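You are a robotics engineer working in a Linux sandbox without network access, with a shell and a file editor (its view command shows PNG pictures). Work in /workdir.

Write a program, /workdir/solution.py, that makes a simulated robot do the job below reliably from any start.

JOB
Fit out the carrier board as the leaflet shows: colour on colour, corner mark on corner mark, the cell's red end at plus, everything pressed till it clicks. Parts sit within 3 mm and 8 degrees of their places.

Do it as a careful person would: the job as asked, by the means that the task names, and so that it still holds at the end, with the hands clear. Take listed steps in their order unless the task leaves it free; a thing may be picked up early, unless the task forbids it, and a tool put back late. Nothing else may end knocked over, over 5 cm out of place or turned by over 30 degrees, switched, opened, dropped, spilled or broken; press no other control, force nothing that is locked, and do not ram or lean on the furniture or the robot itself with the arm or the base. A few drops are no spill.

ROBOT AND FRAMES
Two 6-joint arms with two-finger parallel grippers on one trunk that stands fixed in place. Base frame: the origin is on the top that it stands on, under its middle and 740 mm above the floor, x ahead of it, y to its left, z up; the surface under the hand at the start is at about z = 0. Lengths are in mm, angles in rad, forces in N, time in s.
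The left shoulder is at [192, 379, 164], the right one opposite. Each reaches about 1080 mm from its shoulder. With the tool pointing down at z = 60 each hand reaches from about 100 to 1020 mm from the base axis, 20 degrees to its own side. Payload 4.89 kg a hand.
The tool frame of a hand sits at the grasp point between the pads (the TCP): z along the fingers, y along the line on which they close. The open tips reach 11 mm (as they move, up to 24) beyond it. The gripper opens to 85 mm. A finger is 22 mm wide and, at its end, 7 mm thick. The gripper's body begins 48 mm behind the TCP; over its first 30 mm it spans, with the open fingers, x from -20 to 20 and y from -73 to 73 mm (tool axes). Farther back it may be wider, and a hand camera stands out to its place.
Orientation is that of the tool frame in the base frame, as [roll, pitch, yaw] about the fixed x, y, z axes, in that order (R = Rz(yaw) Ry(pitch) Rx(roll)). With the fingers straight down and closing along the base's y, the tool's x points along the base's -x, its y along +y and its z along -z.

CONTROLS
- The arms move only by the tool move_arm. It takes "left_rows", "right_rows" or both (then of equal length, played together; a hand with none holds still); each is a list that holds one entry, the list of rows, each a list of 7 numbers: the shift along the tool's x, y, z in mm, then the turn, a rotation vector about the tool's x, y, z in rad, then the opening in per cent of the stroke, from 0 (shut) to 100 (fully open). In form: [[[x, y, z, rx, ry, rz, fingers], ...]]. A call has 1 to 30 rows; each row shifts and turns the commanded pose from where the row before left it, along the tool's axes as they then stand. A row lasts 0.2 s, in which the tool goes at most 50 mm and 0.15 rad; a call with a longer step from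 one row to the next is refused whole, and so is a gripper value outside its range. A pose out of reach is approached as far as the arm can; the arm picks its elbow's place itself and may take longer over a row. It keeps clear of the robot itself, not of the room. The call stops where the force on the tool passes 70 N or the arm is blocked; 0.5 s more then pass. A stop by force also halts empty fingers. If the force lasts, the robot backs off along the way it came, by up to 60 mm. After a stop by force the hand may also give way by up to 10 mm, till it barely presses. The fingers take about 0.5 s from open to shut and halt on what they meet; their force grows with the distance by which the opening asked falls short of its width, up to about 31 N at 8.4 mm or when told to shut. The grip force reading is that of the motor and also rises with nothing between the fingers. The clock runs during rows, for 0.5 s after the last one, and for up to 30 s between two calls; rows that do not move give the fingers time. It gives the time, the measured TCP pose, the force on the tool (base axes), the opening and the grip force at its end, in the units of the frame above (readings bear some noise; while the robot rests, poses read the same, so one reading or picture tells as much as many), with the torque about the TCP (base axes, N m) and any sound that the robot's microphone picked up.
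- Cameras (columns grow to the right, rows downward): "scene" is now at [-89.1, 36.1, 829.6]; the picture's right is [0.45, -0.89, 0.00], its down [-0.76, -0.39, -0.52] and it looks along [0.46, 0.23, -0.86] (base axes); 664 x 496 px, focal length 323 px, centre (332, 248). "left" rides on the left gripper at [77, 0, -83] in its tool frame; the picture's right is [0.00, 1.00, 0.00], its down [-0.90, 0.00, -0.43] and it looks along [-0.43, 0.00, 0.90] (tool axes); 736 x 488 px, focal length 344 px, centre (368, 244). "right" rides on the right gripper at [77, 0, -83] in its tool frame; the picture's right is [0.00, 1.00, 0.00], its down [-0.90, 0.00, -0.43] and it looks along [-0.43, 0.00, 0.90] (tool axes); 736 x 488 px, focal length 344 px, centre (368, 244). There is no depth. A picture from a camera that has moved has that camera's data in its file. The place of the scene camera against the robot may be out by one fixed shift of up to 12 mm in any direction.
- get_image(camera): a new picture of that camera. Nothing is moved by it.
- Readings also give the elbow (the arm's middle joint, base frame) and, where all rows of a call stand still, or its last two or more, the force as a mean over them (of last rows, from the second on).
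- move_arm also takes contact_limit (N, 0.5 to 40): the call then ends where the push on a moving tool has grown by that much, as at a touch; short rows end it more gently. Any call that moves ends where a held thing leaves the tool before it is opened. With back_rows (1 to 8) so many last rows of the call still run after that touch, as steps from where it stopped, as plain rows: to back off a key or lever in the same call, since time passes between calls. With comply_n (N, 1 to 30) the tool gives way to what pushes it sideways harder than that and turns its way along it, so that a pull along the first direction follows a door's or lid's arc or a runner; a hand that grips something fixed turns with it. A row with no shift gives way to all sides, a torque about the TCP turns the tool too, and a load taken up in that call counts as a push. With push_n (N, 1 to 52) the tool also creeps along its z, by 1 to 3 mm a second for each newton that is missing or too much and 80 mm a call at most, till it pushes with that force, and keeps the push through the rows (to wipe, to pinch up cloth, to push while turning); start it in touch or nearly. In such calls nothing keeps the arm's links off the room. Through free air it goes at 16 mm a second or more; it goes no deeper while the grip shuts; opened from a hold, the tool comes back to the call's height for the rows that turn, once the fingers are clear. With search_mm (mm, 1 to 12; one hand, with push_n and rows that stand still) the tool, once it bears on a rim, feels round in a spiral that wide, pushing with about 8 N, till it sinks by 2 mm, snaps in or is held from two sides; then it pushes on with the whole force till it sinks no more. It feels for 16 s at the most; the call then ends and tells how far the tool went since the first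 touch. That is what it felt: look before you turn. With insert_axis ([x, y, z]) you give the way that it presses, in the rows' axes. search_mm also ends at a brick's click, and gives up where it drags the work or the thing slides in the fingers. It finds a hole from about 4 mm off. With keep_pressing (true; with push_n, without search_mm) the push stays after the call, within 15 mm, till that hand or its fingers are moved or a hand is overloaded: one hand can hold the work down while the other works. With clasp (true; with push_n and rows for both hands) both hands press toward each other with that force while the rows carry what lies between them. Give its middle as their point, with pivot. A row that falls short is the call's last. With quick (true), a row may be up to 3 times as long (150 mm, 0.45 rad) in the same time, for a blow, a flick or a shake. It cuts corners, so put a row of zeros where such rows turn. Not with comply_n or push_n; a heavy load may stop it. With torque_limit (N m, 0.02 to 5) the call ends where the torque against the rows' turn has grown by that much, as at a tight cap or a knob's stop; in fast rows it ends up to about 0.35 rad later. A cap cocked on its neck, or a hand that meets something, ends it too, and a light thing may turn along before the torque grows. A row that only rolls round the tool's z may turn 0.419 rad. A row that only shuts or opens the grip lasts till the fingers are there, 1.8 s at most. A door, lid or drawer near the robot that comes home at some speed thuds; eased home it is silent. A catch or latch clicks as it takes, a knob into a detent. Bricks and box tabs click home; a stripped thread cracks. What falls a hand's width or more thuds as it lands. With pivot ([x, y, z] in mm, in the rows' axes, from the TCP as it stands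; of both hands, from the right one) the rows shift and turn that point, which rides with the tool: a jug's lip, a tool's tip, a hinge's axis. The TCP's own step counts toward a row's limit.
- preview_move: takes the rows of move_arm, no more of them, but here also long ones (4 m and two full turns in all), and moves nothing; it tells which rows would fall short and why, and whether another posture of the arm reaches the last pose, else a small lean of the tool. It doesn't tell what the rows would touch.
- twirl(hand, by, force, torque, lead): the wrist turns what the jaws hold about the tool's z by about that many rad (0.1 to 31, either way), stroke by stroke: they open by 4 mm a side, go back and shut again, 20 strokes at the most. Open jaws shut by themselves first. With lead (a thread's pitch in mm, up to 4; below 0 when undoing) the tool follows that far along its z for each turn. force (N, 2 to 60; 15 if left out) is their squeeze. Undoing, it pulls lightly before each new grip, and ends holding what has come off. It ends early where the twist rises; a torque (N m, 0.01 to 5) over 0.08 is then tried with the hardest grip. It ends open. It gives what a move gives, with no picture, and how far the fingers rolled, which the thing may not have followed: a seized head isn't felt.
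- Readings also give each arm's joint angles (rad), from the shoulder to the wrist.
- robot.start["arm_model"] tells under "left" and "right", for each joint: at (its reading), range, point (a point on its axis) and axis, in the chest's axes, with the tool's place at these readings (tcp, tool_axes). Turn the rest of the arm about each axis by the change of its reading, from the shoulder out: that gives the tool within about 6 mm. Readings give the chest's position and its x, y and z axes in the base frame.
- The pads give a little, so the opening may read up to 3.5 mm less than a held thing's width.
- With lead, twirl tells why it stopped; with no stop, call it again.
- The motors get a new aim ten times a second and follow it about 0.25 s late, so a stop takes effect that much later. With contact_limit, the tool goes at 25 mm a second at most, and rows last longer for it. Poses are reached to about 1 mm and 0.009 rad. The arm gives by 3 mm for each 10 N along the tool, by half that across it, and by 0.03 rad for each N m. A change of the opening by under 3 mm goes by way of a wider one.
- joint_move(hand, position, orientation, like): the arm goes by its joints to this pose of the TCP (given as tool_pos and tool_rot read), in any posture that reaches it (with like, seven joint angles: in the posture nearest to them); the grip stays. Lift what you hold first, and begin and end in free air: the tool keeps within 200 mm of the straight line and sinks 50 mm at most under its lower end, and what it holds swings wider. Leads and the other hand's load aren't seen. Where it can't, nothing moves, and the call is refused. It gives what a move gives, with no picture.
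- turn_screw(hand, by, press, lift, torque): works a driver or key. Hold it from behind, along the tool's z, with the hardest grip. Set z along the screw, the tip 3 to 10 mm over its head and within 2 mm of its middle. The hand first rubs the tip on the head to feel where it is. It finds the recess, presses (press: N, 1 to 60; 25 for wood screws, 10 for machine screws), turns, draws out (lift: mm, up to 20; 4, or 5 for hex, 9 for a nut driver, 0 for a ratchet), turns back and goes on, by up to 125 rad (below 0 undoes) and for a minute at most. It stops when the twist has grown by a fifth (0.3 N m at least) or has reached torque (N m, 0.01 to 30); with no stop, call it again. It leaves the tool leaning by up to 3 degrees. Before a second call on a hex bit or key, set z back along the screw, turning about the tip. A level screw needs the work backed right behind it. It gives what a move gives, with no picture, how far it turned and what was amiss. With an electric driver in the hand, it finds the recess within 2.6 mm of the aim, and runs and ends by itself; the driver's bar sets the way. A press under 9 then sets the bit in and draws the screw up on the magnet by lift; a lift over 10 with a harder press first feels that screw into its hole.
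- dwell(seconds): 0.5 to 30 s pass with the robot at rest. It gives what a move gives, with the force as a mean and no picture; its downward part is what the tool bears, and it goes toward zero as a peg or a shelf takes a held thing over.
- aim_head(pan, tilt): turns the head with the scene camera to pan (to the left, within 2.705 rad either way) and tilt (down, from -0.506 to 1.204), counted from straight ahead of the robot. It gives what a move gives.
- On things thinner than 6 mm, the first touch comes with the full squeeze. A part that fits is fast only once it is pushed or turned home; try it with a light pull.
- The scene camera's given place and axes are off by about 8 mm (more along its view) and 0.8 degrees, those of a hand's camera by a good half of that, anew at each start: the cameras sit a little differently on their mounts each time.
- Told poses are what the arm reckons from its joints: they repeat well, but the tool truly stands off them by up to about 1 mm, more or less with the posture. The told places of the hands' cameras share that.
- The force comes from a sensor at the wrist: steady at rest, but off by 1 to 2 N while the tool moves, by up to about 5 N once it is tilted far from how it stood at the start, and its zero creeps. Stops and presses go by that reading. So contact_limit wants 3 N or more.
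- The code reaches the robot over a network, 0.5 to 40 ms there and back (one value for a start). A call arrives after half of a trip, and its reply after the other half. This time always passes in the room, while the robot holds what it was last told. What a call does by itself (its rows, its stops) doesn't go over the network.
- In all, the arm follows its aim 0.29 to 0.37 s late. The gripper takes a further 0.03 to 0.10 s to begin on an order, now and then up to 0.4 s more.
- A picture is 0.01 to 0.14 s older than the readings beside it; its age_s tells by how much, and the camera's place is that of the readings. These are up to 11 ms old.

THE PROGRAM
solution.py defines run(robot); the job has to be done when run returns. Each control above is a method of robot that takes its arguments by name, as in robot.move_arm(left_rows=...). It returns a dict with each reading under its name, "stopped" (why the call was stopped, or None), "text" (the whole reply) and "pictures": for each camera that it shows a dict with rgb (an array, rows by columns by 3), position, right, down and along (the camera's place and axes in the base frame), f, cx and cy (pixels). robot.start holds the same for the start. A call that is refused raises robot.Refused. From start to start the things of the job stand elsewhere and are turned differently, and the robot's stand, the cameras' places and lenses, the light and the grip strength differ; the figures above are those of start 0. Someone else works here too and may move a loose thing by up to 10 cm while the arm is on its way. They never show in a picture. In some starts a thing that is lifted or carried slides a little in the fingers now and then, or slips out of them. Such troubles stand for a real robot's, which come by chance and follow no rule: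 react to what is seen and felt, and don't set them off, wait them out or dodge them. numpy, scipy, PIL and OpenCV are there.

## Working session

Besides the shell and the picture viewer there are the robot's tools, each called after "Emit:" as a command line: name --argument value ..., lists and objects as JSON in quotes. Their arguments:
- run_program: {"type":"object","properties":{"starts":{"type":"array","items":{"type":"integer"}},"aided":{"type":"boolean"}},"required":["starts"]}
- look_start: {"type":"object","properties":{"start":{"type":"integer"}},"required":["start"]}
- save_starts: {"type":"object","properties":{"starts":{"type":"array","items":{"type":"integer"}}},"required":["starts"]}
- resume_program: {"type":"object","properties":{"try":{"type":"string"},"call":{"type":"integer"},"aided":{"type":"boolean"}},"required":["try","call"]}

Start 0 reads:
t: 0.0
left_tool_pos: [350.3, 899.0, 317.5]
left_tool_rot: [3.14, 0.0, -3.141]
left_force: [0.0, 0.0, 0.0]
left_ft_torque: [0.0, 0.0, 0.0]
left_grip_width: 85.2
left_grip_force: 0.0
left_joint angles: [-1.269, 0.124, 0.0, 1.515, 1.639, 1.571, -1.269]
left_elbow: [82.1, 467.9, 586.1]
right_tool_pos: [473.9, 26.4, 275.4]
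right_tool_rot: [-3.141, 0.0, 3.141]
right_force: [0.0, 0.0, 0.0]
right_ft_torque: [0.0, 0.0, 0.0]
right_grip_width: 85.2
right_grip_force: 0.0
right_joint angles: [0.602, 0.253, 0.0, 1.466, 1.719, 1.571, 0.602]
right_elbow: [143.9, -354.0, 576.1]
chest position: [0.0, -0.0, 163.9]
chest axes: [[1.0, -0.0002, 0.0], [0.0002, 1.0, 0.0], [0.0, 0.0, 1.0]]
head pan, tilt: [0.469, 1.028]
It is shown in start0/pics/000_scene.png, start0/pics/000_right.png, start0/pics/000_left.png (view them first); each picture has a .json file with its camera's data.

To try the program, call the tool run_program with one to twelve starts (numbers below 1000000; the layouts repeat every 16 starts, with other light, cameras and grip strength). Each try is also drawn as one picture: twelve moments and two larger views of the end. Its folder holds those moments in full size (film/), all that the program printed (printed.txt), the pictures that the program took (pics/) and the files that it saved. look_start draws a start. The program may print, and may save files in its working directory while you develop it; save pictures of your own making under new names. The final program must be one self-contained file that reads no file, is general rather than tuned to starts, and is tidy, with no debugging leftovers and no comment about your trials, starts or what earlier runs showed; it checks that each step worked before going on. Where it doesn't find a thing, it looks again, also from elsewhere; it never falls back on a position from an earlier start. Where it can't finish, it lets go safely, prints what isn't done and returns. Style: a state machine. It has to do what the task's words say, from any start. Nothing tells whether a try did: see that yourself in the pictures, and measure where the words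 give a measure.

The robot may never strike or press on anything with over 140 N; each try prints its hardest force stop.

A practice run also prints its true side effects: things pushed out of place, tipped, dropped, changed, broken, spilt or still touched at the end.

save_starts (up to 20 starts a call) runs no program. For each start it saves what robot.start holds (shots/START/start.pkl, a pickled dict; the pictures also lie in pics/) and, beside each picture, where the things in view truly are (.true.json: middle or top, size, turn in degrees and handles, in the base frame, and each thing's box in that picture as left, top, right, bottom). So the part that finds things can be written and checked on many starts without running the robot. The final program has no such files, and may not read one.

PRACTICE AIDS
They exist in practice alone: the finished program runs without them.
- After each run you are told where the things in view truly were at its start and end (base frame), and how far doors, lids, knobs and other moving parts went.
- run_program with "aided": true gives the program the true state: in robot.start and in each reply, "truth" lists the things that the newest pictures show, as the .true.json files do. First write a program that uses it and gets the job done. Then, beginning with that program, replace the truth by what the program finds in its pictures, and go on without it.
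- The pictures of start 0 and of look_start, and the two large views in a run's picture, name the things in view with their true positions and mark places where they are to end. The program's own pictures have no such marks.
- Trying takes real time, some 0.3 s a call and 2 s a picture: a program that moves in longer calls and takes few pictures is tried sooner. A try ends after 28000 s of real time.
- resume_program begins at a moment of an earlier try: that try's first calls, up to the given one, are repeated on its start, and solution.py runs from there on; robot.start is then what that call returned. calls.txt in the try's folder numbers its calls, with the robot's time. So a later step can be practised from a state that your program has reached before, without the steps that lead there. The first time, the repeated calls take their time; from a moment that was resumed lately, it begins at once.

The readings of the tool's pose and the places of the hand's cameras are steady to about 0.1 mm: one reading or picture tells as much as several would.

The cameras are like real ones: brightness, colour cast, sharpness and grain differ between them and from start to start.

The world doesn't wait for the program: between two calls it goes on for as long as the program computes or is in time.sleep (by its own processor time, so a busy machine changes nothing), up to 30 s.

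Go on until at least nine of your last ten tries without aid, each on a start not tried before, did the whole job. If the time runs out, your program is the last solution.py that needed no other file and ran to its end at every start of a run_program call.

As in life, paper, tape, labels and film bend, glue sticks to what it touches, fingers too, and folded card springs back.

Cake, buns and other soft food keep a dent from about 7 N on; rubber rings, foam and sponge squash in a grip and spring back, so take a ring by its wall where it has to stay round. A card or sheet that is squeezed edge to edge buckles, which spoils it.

```bash
cd /workdir; ls -laR . | head -50; cat start0/pics/*.json; nproc; python3 -V
```

```text
.:
total 16
drwxr-xr-x  4 agent agent 4096 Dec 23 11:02 .
drwxr-xr-x 22 root  root  4096 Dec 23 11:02 ..
drwxr-xr-x  2 agent agent 4096 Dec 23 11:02 pics
drwxr-xr-x  3 agent agent 4096 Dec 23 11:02 start0

./pics:
total 8
drwxr-xr-x 2 agent agent 4096 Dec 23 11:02 .
drwxr-xr-x 4 agent agent 4096 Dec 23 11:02 ..

./start0:
total 12
drwxr-xr-x 3 agent agent 4096 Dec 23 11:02 .
drwxr-xr-x 4 agent agent 4096 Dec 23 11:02 ..
drwxr-xr-x 2 agent agent 4096 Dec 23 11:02 pics

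./start0/pics:
total 1560
drwxr-xr-x 2 agent agent   4096 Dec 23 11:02 .
drwxr-xr-x 3 agent agent   4096 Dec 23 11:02 ..
-rw-r--r-- 1 agent agent    193 Jan  1  1970 000_left.json
-rw-r--r-- 1 agent agent 557884 Jan  1  1970 000_left.png
-rw-r--r-- 1 agent agent    191 Jan  1  1970 000_right.json
-rw-r--r-- 1 agent agent 553261 Jan  1  1970 000_right.png
-rw-r--r-- 1 agent agent    194 Jan  1  1970 000_scene.json
-rw-r--r-- 1 agent agent 458241 Jan  1  1970 000_scene.png
{"position": [272.9, 898.4, 400.5], "right": [-0.0002, 1.0, 0.0024], "down": [0.9022, -0.0009, 0.4313], "along": [0.4313, 0.0022, -0.9022], "f": 343.8, "cx": 368.0, "cy": 244.0, "age_s": 0.027}{"position": [397.2, 26.5, 357.6], "right": [-0.0007, 1.0, 0.0005], "down": [0.9022, 0.0003, 0.4314], "along": [0.4314, 0.0007, -0.9022], "f": 343.8, "cx": 368.0, "cy": 244.0, "age_s": 0.032}{"position": [-89.1, 36.1, 829.6], "right": [0.4526, -0.8917, 0.0], "down": [-0.7635, -0.3875, -0.5167], "along": [0.4607, 0.2338, -0.8562], "f": 322.6, "cx": 332.0, "cy": 248.0, "age_s": 0.041}2
Python 3.13.15
```

View /workdir/start0/pics/000_scene.png

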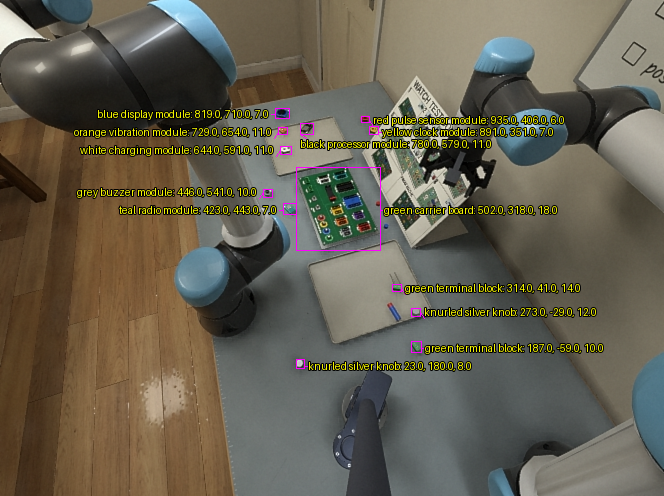

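View /workdir/start0/pics/000_right.png

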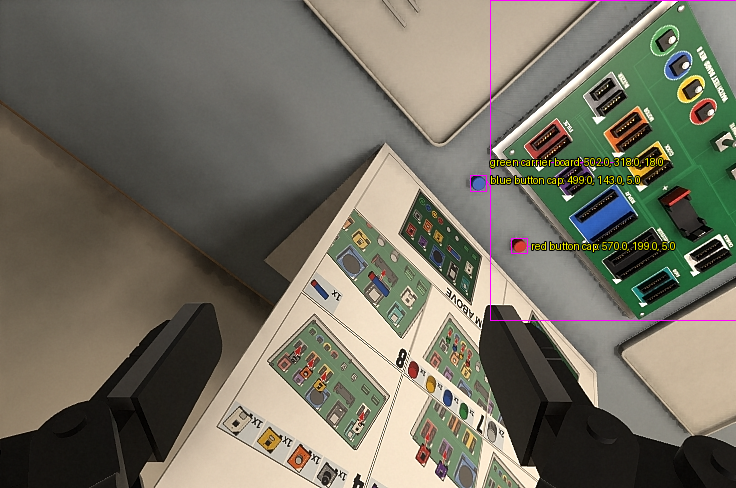

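View /workdir/start0/pics/000_left.png

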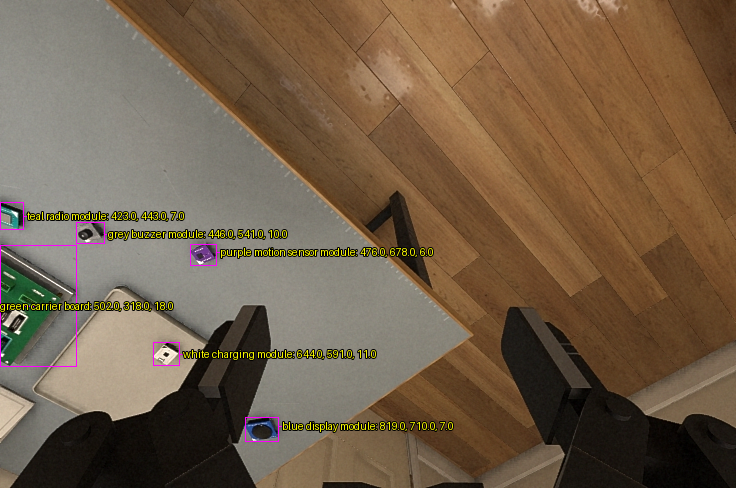

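Emit:
save_starts --starts '[0,1,2,3,4,5,6,7,8,9,10,11,12,13,14,15]'

```text
shots/0: start.pkl, pics/000_scene.true.json, pics/000_right.true.json, pics/000_left.true.json
shots/1: start.pkl, pics/000_scene.true.json, pics/000_right.true.json, pics/000_left.true.json
shots/2: start.pkl, pics/000_scene.true.json, pics/000_right.true.json, pics/000_left.true.json
shots/3: start.pkl, pics/000_scene.true.json, pics/000_right.true.json, pics/000_left.true.json
shots/4: start.pkl, pics/000_scene.true.json, pics/000_right.true.json, pics/000_left.true.json
shots/5: start.pkl, pics/000_scene.true.json, pics/000_right.true.json, pics/000_left.true.json
shots/6: start.pkl, pics/000_scene.true.json, pics/000_right.true.json, pics/000_left.true.json
shots/7: start.pkl, pics/000_scene.true.json, pics/000_right.true.json, pics/000_left.true.json
shots/8: start.pkl, pics/000_scene.true.json, pics/000_right.true.json, pics/000_left.true.json
shots/9: start.pkl, pics/000_scene.true.json, pics/000_right.true.json, pics/000_left.true.json
shots/10: start.pkl, pics/000_scene.true.json, pics/000_right.true.json, pics/000_left.true.json
shots/11: start.pkl, pics/000_scene.true.json, pics/000_right.true.json, pics/000_left.true.json
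shots/12: start.pkl, pics/000_scene.true.json, pics/000_right.true.json, pics/000_left.true.json
shots/13: start.pkl, pics/000_scene.true.json, pics/000_right.true.json, pics/000_left.true.json
shots/14: start.pkl, pics/000_scene.true.json, pics/000_right.true.json, pics/000_left.true.json
shots/15: start.pkl, pics/000_scene.true.json, pics/000_right.true.json, pics/000_left.true.json
```

Emit:
look_start --start 1

```text
t: 0.0
left_tool_pos: [590.2, 149.0, 282.7]
left_tool_rot: [3.14, 0.0, 3.138]
left_force: [0.0, 0.0, 0.0]
left_ft_torque: [0.0, 0.0, 0.0]
left_grip_width: 85.0
left_grip_force: 0.0
left_joint angles: [0.246, 0.218, 0.0, 1.492, 1.71, 1.573, 0.243]
left_elbow: [147.1, 391.0, 579.1]
right_tool_pos: [514.8, -224.4, 294.2]
right_tool_rot: [3.14, 0.0, -3.141]
right_force: [0.0, 0.0, 0.0]
right_ft_torque: [0.0, 0.0, 0.0]
right_grip_width: 85.0
right_grip_force: 0.0
right_joint angles: [0.131, -0.028, 0.0, 1.733, 1.705, 1.569, 0.131]
right_elbow: [47.0, -414.9, 588.9]
chest position: [-0.1, -0.1, 163.9]
chest axes: [[1.0, 0.0, 0.0], [0.0, 1.0, 0.0], [0.0, 0.0, 1.0]]
head pan, tilt: [-0.023, 1.084]
pictures: runs/002_start1/pics/000_scene.png, runs/002_start1/pics/000_right.png, runs/002_start1/pics/000_left.png
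```

```bash
cd /workdir; ls -R shots/0 runs; cat shots/0/pics/000_scene.true.json; echo; cat shots/0/pics/000_right.true.json; python3 -c "
import pickle
d=pickle.load(open('shots/0/start.pkl','rb'))
for k,v in d.items():
    if k!='pictures': print(k,repr(v))
    else: print({c:{a:(b if a!='rgb' else b.shape) for a,b in p.items()} for c,p in v.items()})
"; pip list 2>/dev/null; free -g; which gcc g++ cc clang
```

```text
runs:
002_start1

runs/002_start1:
pics

runs/002_start1/pics:
000_left.json
000_left.png
000_right.json
000_right.png
000_scene.json
000_scene.png

shots/0:
pics
start.pkl

shots/0/pics:
000_left.json
000_left.png
000_left.true.json
000_right.json
000_right.png
000_right.true.json
000_scene.json
000_scene.png
000_scene.true.json
{"time_s": 0.0, "things": [{"name": "green carrier board", "centre": [502.0, 318.0, 18.0], "size": [290.0, 186.0, 37.0], "yaw": -135.0, "tilt": 0, "foot_top_z": [0.0, 37.0], "box": [296, 167, 380, 250]}, {"name": "teal radio module", "centre": [423.0, 443.0, 7.0], "size": [24.0, 36.0, 13.0], "yaw": -24.0, "tilt": 0, "foot_top_z": [0.0, 13.0], "box": [283, 203, 296, 214]}, {"name": "black processor module", "centre": [780.0, 579.0, 11.0], "size": [30.0, 52.0, 13.0], "yaw": 92.0, "tilt": 0, "foot_top_z": [4.0, 17.0], "box": [300, 123, 313, 134]}, {"name": "blue display module", "centre": [819.0, 710.0, 7.0], "size": [42.0, 46.0, 13.0], "yaw": -167.0, "tilt": 0, "foot_top_z": [0.0, 13.0], "box": [275, 108, 289, 118]}, {"name": "purple motion sensor module", "centre": [476.0, 678.0, 6.0], "size": [22.0, 24.0, 12.0], "yaw": -157.0, "tilt": 0, "foot_top_z": [0.0, 12.0]}, {"name": "red pulse sensor module", "centre": [935.0, 406.0, 6.0], "size": [22.0, 30.0, 12.0], "yaw": -153.0, "tilt": 0, "foot_top_z": [0.0, 12.0], "box": [361, 116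, 369, 122]}, {"name": "white charging module", "centre": [644.0, 591.0, 11.0], "size": [24.0, 32.0, 13.0], "yaw": 45.0, "tilt": 0, "foot_top_z": [4.0, 17.0], "box": [280, 146, 291, 154]}, {"name": "yellow clock module", "centre": [891.0, 351.0, 7.0], "size": [26.0, 26.0, 13.0], "yaw": 5.0, "tilt": 0, "foot_top_z": [0.0, 13.0], "box": [369, 126, 378, 134]}, {"name": "orange vibration module", "centre": [729.0, 654.0, 11.0], "size": [22.0, 28.0, 14.0], "yaw": -25.0, "tilt": 0, "foot_top_z": [4.0, 18.0], "box": [278, 127, 287, 134]}, {"name": "grey buzzer module", "centre": [446.0, 541.0, 10.0], "size": [22.0, 22.0, 19.0], "yaw": -162.0, "tilt": 0, "foot_top_z": [0.0, 19.0], "box": [263, 189, 272, 197]}, {"name": "green terminal block", "centre": [187.0, -59.0, 10.0], "size": [21.0, 13.0, 20.0], "yaw": -123.0, "tilt": 0, "foot_top_z": [0.0, 20.0], "box": [411, 341, 421, 352]}, {"name": "green terminal block", "centre": [314.0, 41.0, 14.0], "size": [21.0, 13.0, 20.0], "yaw": -71.0, "tilt": 0, "foot_top_z": [4.0, 24.0], "box": [392, 284, 401, 291]}, {"name": "knurled silver knob", "centre": [23.0, 180.0, 8.0], "size": [18.0, 18.0, 16.0], "yaw": 44.0, "tilt": 0, "foot_top_z": [0.0, 16.0], "box": [296, 359, 304, 368]}, {"name": "knurled silver knob", "centre": [273.0, -29.0, 12.0], "size": [18.0, 18.0, 16.0], "yaw": 26.0, "tilt": 0, "foot_top_z": [4.0, 20.0], "box": [411, 308, 420, 316]}, {"name": "red button cap", "centre": [570.0, 199.0, 5.0], "size": [14.0, 14.0, 10.0], "yaw": -73.0, "tilt": 0, "foot_top_z": [0.0, 10.0]}, {"name": "blue button cap", "centre": [499.0, 143.0, 5.0], "size": [14.0, 14.0, 10.0], "yaw": -173.0, "tilt": 0, "foot_top_z": [0.0, 10.0]}]}
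{"time_s": 0.0, "things": [{"name": "green carrier board", "centre": [502.0, 318.0, 18.0], "size": [290.0, 186.0, 37.0], "yaw": -135.0, "tilt": 0, "foot_top_z": [0.0, 37.0], "box": [490, 0, 736, 320]}, {"name": "teal radio module", "centre": [423.0, 443.0, 7.0], "size": [24.0, 36.0, 13.0], "yaw": -24.0, "tilt": 0, "foot_top_z": [0.0, 13.0]}, {"name": "black processor module", "centre": [780.0, 579.0, 11.0], "size": [30.0, 52.0, 13.0], "yaw": 92.0, "tilt": 0, "foot_top_z": [4.0, 17.0]}, {"name": "blue display module", "centre": [819.0, 710.0, 7.0], "size": [42.0, 46.0, 13.0], "yaw": -167.0, "tilt": 0, "foot_top_z": [0.0, 13.0]}, {"name": "purple motion sensor module", "centre": [476.0, 678.0, 6.0], "size": [22.0, 24.0, 12.0], "yaw": -157.0, "tilt": 0, "foot_top_z": [0.0, 12.0]}, {"name": "red pulse sensor module", "centre": [935.0, 406.0, 6.0], "size": [22.0, 30.0, 12.0], "yaw": -153.0, "tilt": 0, "foot_top_z": [0.0, 12.0]}, {"name": "white charging module", "centre": [644.0, 591.0, 11.0], "size": [24.0, 32.0, 13.0], "yaw": 45.0, "tilt": 0, "foot_top_z": [4.0, 17.0]}, {"name": "yellow clock module", "centre": [891.0, 351.0, 7.0], "size": [26.0, 26.0, 13.0], "yaw": 5.0, "tilt": 0, "foot_top_z": [0.0, 13.0]}, {"name": "orange vibration module", "centre": [729.0, 654.0, 11.0], "size": [22.0, 28.0, 14.0], "yaw": -25.0, "tilt": 0, "foot_top_z": [4.0, 18.0]}, {"name": "grey buzzer module", "centre": [446.0, 541.0, 10.0], "size": [22.0, 22.0, 19.0], "yaw": -162.0, "tilt": 0, "foot_top_z": [0.0, 19.0]}, {"name": "green terminal block", "centre": [187.0, -59.0, 10.0], "size": [21.0, 13.0, 20.0], "yaw": -123.0, "tilt": 0, "foot_top_z": [0.0, 20.0]}, {"name": "green terminal block", "centre": [314.0, 41.0, 14.0], "size": [21.0, 13.0, 20.0], "yaw": -71.0, "tilt": 0, "foot_top_z": [4.0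, 24.0]}, {"name": "knurled silver knob", "centre": [23.0, 180.0, 8.0], "size": [18.0, 18.0, 16.0], "yaw": 44.0, "tilt": 0, "foot_top_z": [0.0, 16.0]}, {"name": "knurled silver knob", "centre": [273.0, -29.0, 12.0], "size": [18.0, 18.0, 16.0], "yaw": 26.0, "tilt": 0, "foot_top_z": [4.0, 20.0]}, {"name": "red button cap", "centre": [570.0, 199.0, 5.0], "size": [14.0, 14.0, 10.0], "yaw": -73.0, "tilt": 0, "foot_top_z": [0.0, 10.0], "box": [511, 238, 527, 253]}, {"name": "blue button cap", "centre": [499.0, 143.0, 5.0], "size": [14.0, 14.0, 10.0], "yaw": -173.0, "tilt": 0, "foot_top_z": [0.0, 10.0], "box": [470, 175, 486, 191]}]}stopped None
text 't: 0.0\nleft_tool_pos: [350.3, 899.0, 317.5]\nleft_tool_rot: [3.14, 0.0, -3.141]\nleft_force: [0.0, 0.0, 0.0]\nleft_ft_torque: [0.0, 0.0, 0.0]\nleft_grip_width: 85.2\nleft_grip_force: 0.0\nleft_joint angles: [-1.269, 0.124, 0.0, 1.515, 1.639, 1.571, -1.269]\nleft_elbow: [82.1, 467.9, 586.1]\nright_tool_pos: [473.9, 26.4, 275.4]\nright_tool_rot: [-3.141, 0.0, 3.141]\nright_force: [0.0, 0.0, 0.0]\nright_ft_torque: [0.0, 0.0, 0.0]\nright_grip_width: 85.2\nright_grip_force: 0.0\nright_joint angles: [0.602, 0.253, 0.0, 1.466, 1.719, 1.571, 0.602]\nright_elbow: [143.9, -354.0, 576.1]\nchest position: [0.0, -0.0, 163.9]\nchest axes: [[1.0, -0.0002, 0.0], [0.0002, 1.0, 0.0], [0.0, 0.0, 1.0]]\nhead pan, tilt: [0.469, 1.028]'
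t 0.0
left_tool_pos [350.3, 899.0, 317.5]
left_tool_rot [3.14, 0.0, -3.141]
left_force [0.0, 0.0, 0.0]
left_ft_torque [0.0, 0.0, 0.0]
left_grip_width 85.2
left_grip_force 0.0
left_joint angles [-1.269, 0.124, 0.0, 1.515, 1.639, 1.571, -1.269]
left_elbow [82.1, 467.9, 586.1]
right_tool_pos [473.9, 26.4, 275.4]
right_tool_rot [-3.141, 0.0, 3.141]
right_force [0.0, 0.0, 0.0]
right_ft_torque [0.0, 0.0, 0.0]
right_grip_width 85.2
right_grip_force 0.0
right_joint angles [0.602, 0.253, 0.0, 1.466, 1.719, 1.571, 0.602]
right_elbow [143.9, -354.0, 576.1]
chest position [0.0, -0.0, 163.9]
chest axes [[1.0, -0.0002, 0.0], [0.0002, 1.0, 0.0], [0.0, 0.0, 1.0]]
head pan, tilt [0.469, 1.028]
{'scene': {'position': array([-89.1,  36.1, 829.6]), 'right': array([ 0.4526, -0.8917,  0.    ]), 'down': array([-0.7635, -0.3875, -0.5167]), 'along': array([ 0.4607,  0.2338, -0.8562]), 'f': 322.6, 'cx': 332.0, 'cy': 248.0, 'age_s': 0.041, 'rgb': (496, 664, 3)}, 'right': {'position': array([397.2,  26.5, 357.6]), 'right': array([-7.e-04,  1.e+00,  5.e-04]), 'down': array([9.022e-01, 3.000e-04, 4.314e-01]), 'along': array([ 4.314e-01,  7.000e-04, -9.022e-01]), 'f': 343.8, 'cx': 368.0, 'cy': 244.0, 'age_s': 0.032, 'rgb': (488, 736, 3)}, 'left': {'position': array([272.9, 898.4, 400.5]), 'right': array([-2.0e-04,  1.0e+00,  2.4e-03]), 'down': array([ 9.022e-01, -9.000e-04,  4.313e-01]), 'along': array([ 0.4313,  0.0022, -0.9022]), 'f': 343.8, 'cx': 368.0, 'cy': 244.0, 'age_s': 0.027, 'rgb': (488, 736, 3)}}
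arm_model {'left': {'at': [-1.26798, 0.12339, 0.0, 1.51442, 1.63939, 1.57115, -1.26851], 'range': [[-2.96706, 2.96706], [-1.65806, 1.95477], [0.0, 0.0], [0.03491, 2.86234], [-1.15192, 4.76475], [-2.96706, 2.96706], [-3.05433, 3.05433]], 'point': [[60.0, 420.0, 0.0], [191.7, 378.8, 0.0], [191.7, 378.8, 0.0], [82.3, 467.8, 421.8], [198.9, 841.2, 395.5], [320.1, 803.3, 395.5], [350.0, 898.9, 295.7]], 'axis': [[0.0, 0.0, -1.0], [-0.9545, 0.2982, 0.0], [0.0, 0.0, 0.0], [-0.9545, 0.2982, 0.0], [0.9545, -0.2982, 0.0], [0.2982, 0.9545, 0.0015], [-0.0001, -0.0015, 1.0]], 'slides': [False, False, False, False, False, False, False], 'tcp': [350.0, 899.1, 153.6], 'tool_axes': [[-1.0, 0.0006, -0.0001], [0.0006, 1.0, 0.0015], [0.0001, 0.0015, -1.0]]}, 'right': {'at': [0.60161, 0.2529, 0.0, 1.46643, 1.7195, 1.57132, 0.60161], 'range': [[-2.96706, 2.96706], [-1.65806, 1.95477], [0.0, 0.0], [0.03491, 2.86234], [-1.15192, 4.76475], [-2.96706, 2.96706], [-3.05433, 3.05433]], 'point': [[60.0, -420.0, 0.0], [-18.1, -306.2, 0.0], [-18.1, -306.2, 0.0], [143.7, -354.1, 411.5], [463.3, -134.7, 353.5], [391.5, -30.0, 353.5], [474.0, 26.6, 253.5]], 'axis': [[0.0, 0.0, 1.0], [-0.5659, 0.8245, 0.0], [0.0, 0.0, 0.0], [-0.5659, 0.8245, 0.0], [0.5659, -0.8245, 0.0], [-0.8245, -0.5659, -0.0002], [0.0004, -0.0003, -1.0]], 'slides': [False, False, False, False, False, False, False], 'tcp': [474.0, 26.6, 111.5], 'tool_axes': [[-1.0, 0.0, -0.0004], [0.0, 1.0, -0.0003], [0.0004, -0.0003, -1.0]]}}
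               total        used        free      shared  buff/cache   available
Mem:               3           0           3           0           0           3
Swap:              0           0           0which: no gcc in (/usr/local/sbin:/usr/local/bin:/usr/sbin:/usr/bin:/sbin:/bin)
which: no g++ in (/usr/local/sbin:/usr/local/bin:/usr/sbin:/usr/bin:/sbin:/bin)
which: no cc in (/usr/local/sbin:/usr/local/bin:/usr/sbin:/usr/bin:/sbin:/bin)
which: no clang in (/usr/local/sbin:/usr/local/bin:/usr/sbin:/usr/bin:/sbin:/bin)
```

View /workdir/runs/002_start1/pics/000_scene.png

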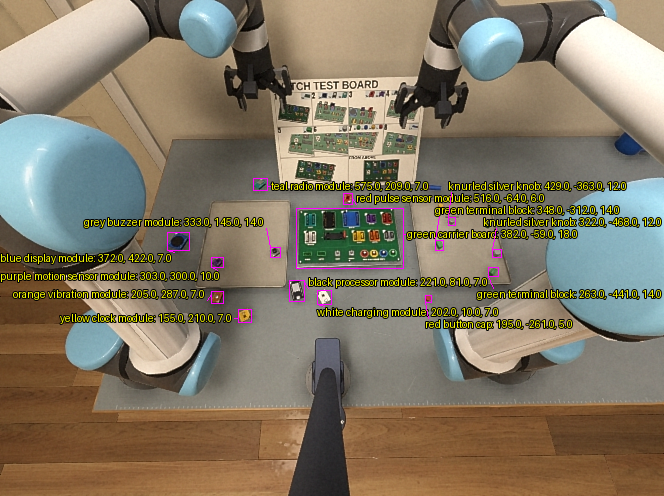

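View /workdir/runs/002_start1/pics/000_left.png

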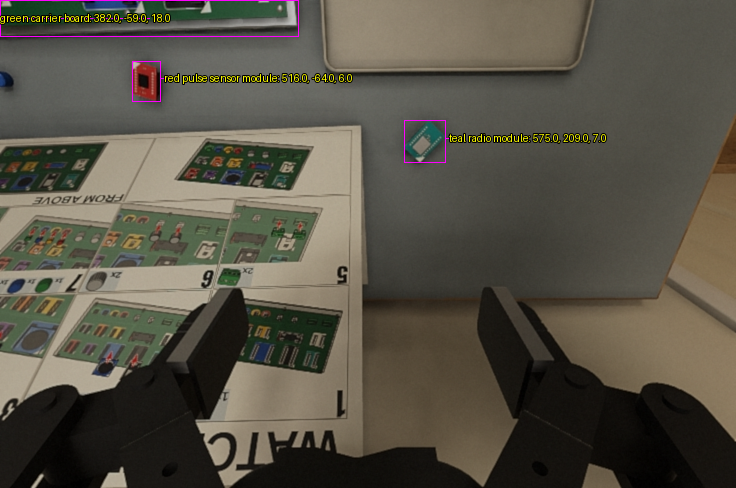

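View /workdir/runs/002_start1/pics/000_right.png

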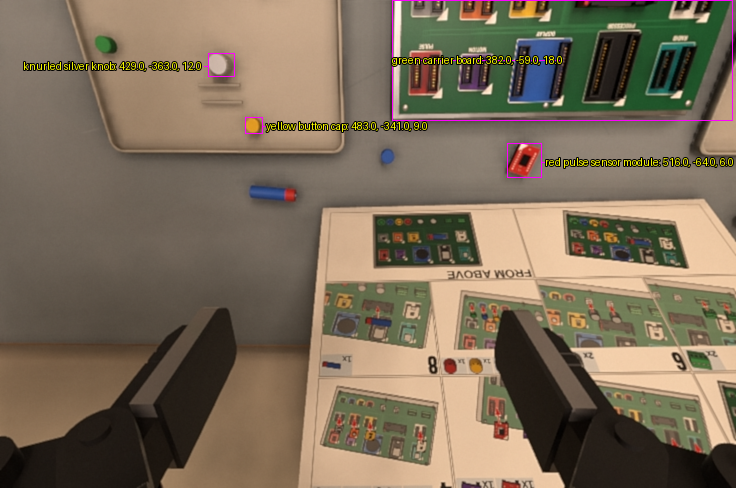

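```bash
cd /workdir; python3 -c "
import json,pickle,numpy as np
from PIL import Image
import cv2,scipy;print(cv2.__version__,scipy.__version__,np.__version__)
ims=[]
for s in range(16):
    T={}
    for c in ['scene','left','right']:
        for t in json.load(open(f'shots/{s}/pics/000_{c}.true.json'))['things']:
            T[(t['name'],tuple(t['centre']))]=t
    d=pickle.load(open(f'shots/{s}/start.pkl','rb'))
    print('--',s,len(T),d['left_tool_pos'],d['right_tool_pos'],d['chest position'],d['head pan, tilt'],[ (p['f'],p['rgb'].shape) for p in d['pictures'].values()])
    b=[t for t in T.values() if 'board' in t['name']][0]
    a=np.radians(b['yaw']);R=np.array([[np.cos(a),np.sin(a)],[-np.sin(a),np.cos(a)]])
    print('board',b['centre'],b['yaw'],b['size'])
    print('; '.join('%s %s %s'%(t['name'].split()[0][:3]+t['name'].split()[-1][:3],[int(x) for x in t['centre'][:2]],t['tilt'] or '') for t in T.values() if t is not b))
    ims.append(d['pictures']['scene']['rgb'])
for k in range(4):
    Image.fromarray(np.vstack([np.hstack(ims[4*k:4*k+2]),np.hstack(ims[4*k+2:4*k+4])])).save(f'pics/m{k}.png')
"
```

```text
4.12.0 1.16.1 2.3.5
-- 0 16 [350.3, 899.0, 317.5] [473.9, 26.4, 275.4] [0.0, -0.0, 163.9] [0.469, 1.028] [(322.6, (496, 664, 3)), (343.8, (488, 736, 3)), (343.8, (488, 736, 3))]
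board [502.0, 318.0, 18.0] -135.0 [290.0, 186.0, 37.0]
teamod [423, 443] ; blamod [780, 579] ; blumod [819, 710] ; purmod [476, 678] ; redmod [935, 406] ; whimod [644, 591] ; yelmod [891, 351] ; oramod [729, 654] ; gremod [446, 541] ; greblo [187, -59] ; greblo [314, 41] ; knukno [23, 180] ; knukno [273, -29] ; redcap [570, 199] ; blucap [499, 143] 
-- 1 16 [590.2, 149.0, 282.7] [514.8, -224.4, 294.2] [-0.1, -0.1, 163.9] [-0.023, 1.084] [(329.1, (496, 664, 3)), (343.8, (488, 736, 3)), (343.8, (488, 736, 3))]
board [382.0, -59.0, 18.0] -89.0 [290.0, 186.0, 37.0]
teamod [575, 209] ; blamod [221, 81] ; blumod [372, 422] ; purmod [303, 300] ; redmod [516, -64] ; whimod [202, 10] ; yelmod [155, 210] ; oramod [205, 287] ; gremod [333, 145] ; greblo [348, -312] ; greblo [263, -441] ; knukno [322, -468] ; knukno [429, -363] ; redcap [195, -261] ; yelcap [483, -341] 
-- 2 16 [556.8, 68.0, 291.5] [444.3, -422.1, 279.8] [-0.0, 0.1, 164.0] [0.061, 1.087] [(313.6, (496, 664, 3)), (343.8, (488, 736, 3)), (343.8, (488, 736, 3))]
board [380.0, -66.0, 18.0] -98.0 [290.0, 186.0, 37.0]
teamod [296, 293] ; blamod [278, 425] ; blumod [162, 142] ; purmod [196, -84] ; redmod [586, 305] ; whimod [233, 7] ; yelmod [266, 164] ; oramod [85, 274] ; gremod [399, 183] ; greblo [289, -459] ; greblo [327, -266] ; knukno [395, -268] ; knukno [340, -478] ; redcap [438, -368] ; blucel [486, -279] 
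-- 3 16 [207.8, 912.7, 334.9] [384.4, 58.7, 291.9] [-0.0, -0.1, 163.8] [0.876, 0.976] [(307.4, (496, 664, 3)), (343.8, (488, 736, 3)), (343.8, (488, 736, 3))]
board [316.0, 529.0, 18.0] -144.0 [290.0, 186.0, 37.0]
teamod [230, 798] 17; blamod [274, 739] ; blumod [390, 815] ; purmod [99, 816] ; redmod [461, 872] ; whimod [333, 1036] ; yelmod [484, 944] 2; oramod [408, 1008] ; gremod [325, 883] ; greblo [497, 228] ; greblo [520, 281] ; knukno [123, 172] ; knukno [346, 145] ; redcap [534, 403] ; yelcap [270, 197] 
-- 4 16 [497.0, 350.1, 321.3] [535.2, -168.7, 256.0] [0.0, -0.1, 164.0] [-0.126, 1.1] [(295.8, (496, 664, 3)), (343.8, (488, 736, 3)), (343.8, (488, 736, 3))]
board [380.0, 27.0, 18.0] -94.0 [290.0, 186.0, 37.0]
teamod [525, 201] ; blamod [305, 297] ; blumod [170, 151] ; purmod [413, 425] ; redmod [556, 347] ; whimod [482, 271] ; yelmod [646, 357] ; oramod [212, 247] ; gremod [232, 197] ; greblo [167, -159] ; greblo [212, -83] ; knukno [284, -460] ; knukno [178, -6] ; blucap [510, 96] ; grecap [430, -346] 
-- 5 16 [514.8, 223.5, 338.6] [610.3, -336.2, 329.4] [-0.1, -0.1, 164.0] [-0.068, 1.14] [(342.7, (496, 664, 3)), (343.8, (488, 736, 3)), (343.8, (488, 736, 3))]
board [369.0, -57.0, 18.0] -93.0 [290.0, 186.0, 37.0]
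teamod [574, 154] ; blamod [268, 268] ; blumod [299, 417] ; purmod [457, 269] ; redmod [463, 387] ; whimod [201, 0] ; yelmod [559, 369] ; oramod [224, 364] 9; gremod [391, 290] ; greblo [461, -317] ; greblo [374, -382] ; knukno [499, -97] ; blucap [244, -285] ; blucel [477, -455] ; teslea [637, -115] 
-- 6 16 [556.3, 212.1, 343.9] [524.1, -200.5, 241.8] [0.0, -0.1, 163.9] [0.077, 1.094] [(322.1, (496, 664, 3)), (343.8, (488, 736, 3)), (343.8, (488, 736, 3))]
board [352.0, 21.0, 18.0] 95.0 [290.0, 186.0, 37.0]
teamod [212, 211] ; blamod [411, 250] ; purmod [331, 250] ; redmod [523, 353] 8; whimod [291, 489] ; yelmod [419, 427] ; oramod [213, 281] ; gremod [506, 119] ; greblo [322, -325] ; greblo [385, -206] ; knukno [529, -255] ; knukno [357, -364] ; redcap [517, -97] ; yelcap [243, -320] ; grecap [185, -220] 
-- 7 16 [578.2, 360.1, 274.2] [539.2, -154.5, 340.5] [0.1, 0.2, 164.0] [0.162, 1.141] [(298.9, (496, 664, 3)), (343.8, (488, 736, 3)), (343.8, (488, 736, 3))]
board [300.0, 87.0, 18.0] 178.0 [290.0, 186.0, 37.0]
teamod [347, 469] 6; blumod [327, 322] ; purmod [448, 331] ; whimod [306, 392] ; yelmod [568, 350] ; oramod [413, 215] 3; gremod [519, 200] ; greblo [244, -176] ; greblo [489, -106] ; knukno [178, -70] ; knukno [444, -348] ; blucel [448, -221] ; teslea [653, 34] ; modtra [370, 330] ; knotra [370, -270] 
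-- 8 16 [550.1, 109.9, 298.7] [517.2, -316.8, 279.7] [0.0, 0.1, 163.8] [-0.148, 1.089] [(326.9, (496, 664, 3)), (343.8, (488, 736, 3)), (343.8, (488, 736, 3))]
board [381.0, -57.0, 18.0] -93.0 [290.0, 186.0, 37.0]
teamod [324, 286] ; blamod [462, 233] ; blumod [657, 283] ; purmod [167, 35] ; redmod [312, 423] ; whimod [220, 109] 10; yelmod [233, 311] 4; oramod [568, 269] ; gremod [485, 331] ; greblo [526, -229] ; greblo [437, -238] ; knukno [294, -274] ; yelcap [482, -417] ; grecap [416, -433] ; blucel [468, -295] 
-- 9 16 [557.1, 366.1, 322.8] [621.0, -111.2, 245.7] [-0.2, 0.0, 163.9] [0.218, 0.941] [(334.8, (496, 664, 3)), (343.8, (488, 736, 3)), (343.8, (488, 736, 3))]
board [371.0, 132.0, 18.0] -89.0 [290.0, 186.0, 37.0]
teamod [428, 395] ; blamod [346, 433] ; blumod [198, 257] ; purmod [321, 325] ; redmod [452, 468] ; oramod [524, 342] 7; gremod [265, 419] ; greblo [516, 187] ; greblo [410, -232] ; knukno [253, -108] ; knukno [201, 22] ; redcap [580, -138] ; yelcap [303, -57] ; blucap [360, -356] ; grecap [300, -106] 
-- 10 16 [536.7, 163.8, 269.2] [578.3, -392.1, 319.7] [0.1, -0.0, 164.1] [-0.251, 1.079] [(271.4, (496, 664, 3)), (343.8, (488, 736, 3)), (343.8, (488, 736, 3))]
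board [377.0, -124.0, 18.0] -180.0 [290.0, 186.0, 37.0]
teamod [228, 27] ; blamod [472, 310] ; blumod [387, 21] ; purmod [244, 329] ; redmod [154, 171] ; whimod [232, 91] ; yelmod [626, 251] ; oramod [427, 178] ; gremod [294, 208] ; greblo [534, -280] ; knukno [270, -379] ; blucap [498, -358] ; blucel [601, -340] ; teslea [650, -13] ; modtra [370, 230] 
-- 11 16 [632.1, 471.1, 318.9] [558.6, -52.6, 332.2] [-0.1, 0.1, 164.1] [0.133, 1.098] [(278.5, (496, 664, 3)), (343.8, (488, 736, 3)), (343.8, (488, 736, 3))]
board [380.0, 30.0, 18.0] -90.0 [290.0, 186.0, 37.0]
teamod [253, -7] ; blamod [170, 73] ; blumod [414, 325] ; redmod [285, 260] ; whimod [395, 415] ; yelmod [507, 129] ; oramod [549, 314] ; gremod [565, 373] ; greblo [439, -336] ; greblo [149, -237] ; knukno [515, 7] ; knukno [330, -354] ; grecap [624, -199] ; blucel [557, -312] ; teslea [649, 42] 
-- 12 16 [553.5, 91.7, 312.8] [646.1, -446.0, 265.3] [-0.1, 0.2, 163.9] [-0.133, 1.093] [(326.1, (496, 664, 3)), (343.8, (488, 736, 3)), (343.8, (488, 736, 3))]
board [311.0, -87.0, 18.0] 164.0 [290.0, 186.0, 37.0]
teamod [515, -123] ; blamod [288, 111] 4; blumod [587, 276] ; purmod [169, 113] ; redmod [307, 403] ; whimod [170, 207] ; yelmod [404, 80] ; oramod [198, 346] ; gremod [334, 304] ; greblo [525, -212] ; greblo [444, -341] ; knukno [365, -279] ; blucap [483, -281] ; blucel [385, -354] ; teslea [655, -70] 
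-- 13 16 [475.7, 405.3, 253.2] [551.9, -97.4, 304.1] [0.1, -0.0, 164.1] [0.143, 1.042] [(320.9, (496, 664, 3)), (343.8, (488, 736, 3)), (343.8, (488, 736, 3))]
board [312.0, 77.0, 18.0] -176.0 [290.0, 186.0, 37.0]
teamod [485, 280] ; blamod [652, 316] ; blumod [157, 248] ; purmod [355, 258] ; redmod [372, 412] ; whimod [508, 161] ; oramod [415, 311] ; gremod [529, 217] ; greblo [213, -261] ; greblo [406, -378] ; knukno [276, -89] ; knukno [423, -194] ; yelcap [507, -13] ; blucap [478, -176] ; grecap [498, -99] 
-- 14 16 [618.1, 279.8, 328.1] [531.5, -179.3, 345.1] [0.0, -0.0, 164.0] [0.133, 1.187] [(326.9, (496, 664, 3)), (343.8, (488, 736, 3)), (343.8, (488, 736, 3))]
board [287.0, 20.0, 18.0] -89.0 [290.0, 186.0, 37.0]
teamod [367, 429] ; blamod [149, 140] ; blumod [287, 391] ; purmod [262, 241] ; redmod [463, 264] ; yelmod [471, 400] ; oramod [90, 204] ; gremod [82, 130] ; greblo [117, -144] ; knukno [128, -49] ; knukno [390, -283] ; yelcap [115, -239] ; blucap [386, -332] ; grecap [158, -350] ; blucel [347, -335] 
-- 15 16 [545.0, 244.1, 256.8] [588.4, -150.5, 320.8] [0.0, -0.2, 164.1] [-0.096, 1.11] [(282.9, (496, 664, 3)), (343.8, (488, 736, 3)), (343.8, (488, 736, 3))]
board [380.0, -20.0, 18.0] -90.0 [290.0, 186.0, 37.0]
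teamod [283, 266] ; blamod [426, 358] ; blumod [163, 204] ; purmod [254, 134] ; redmod [516, 96] ; whimod [319, 417] 6; oramod [538, 315] ; gremod [404, 202] ; greblo [399, -391] ; greblo [198, -109] ; knukno [516, -166] ; knukno [344, -212] ; blucap [504, -73] ; blucel [466, -226] ; teslea [651, -65] 
```

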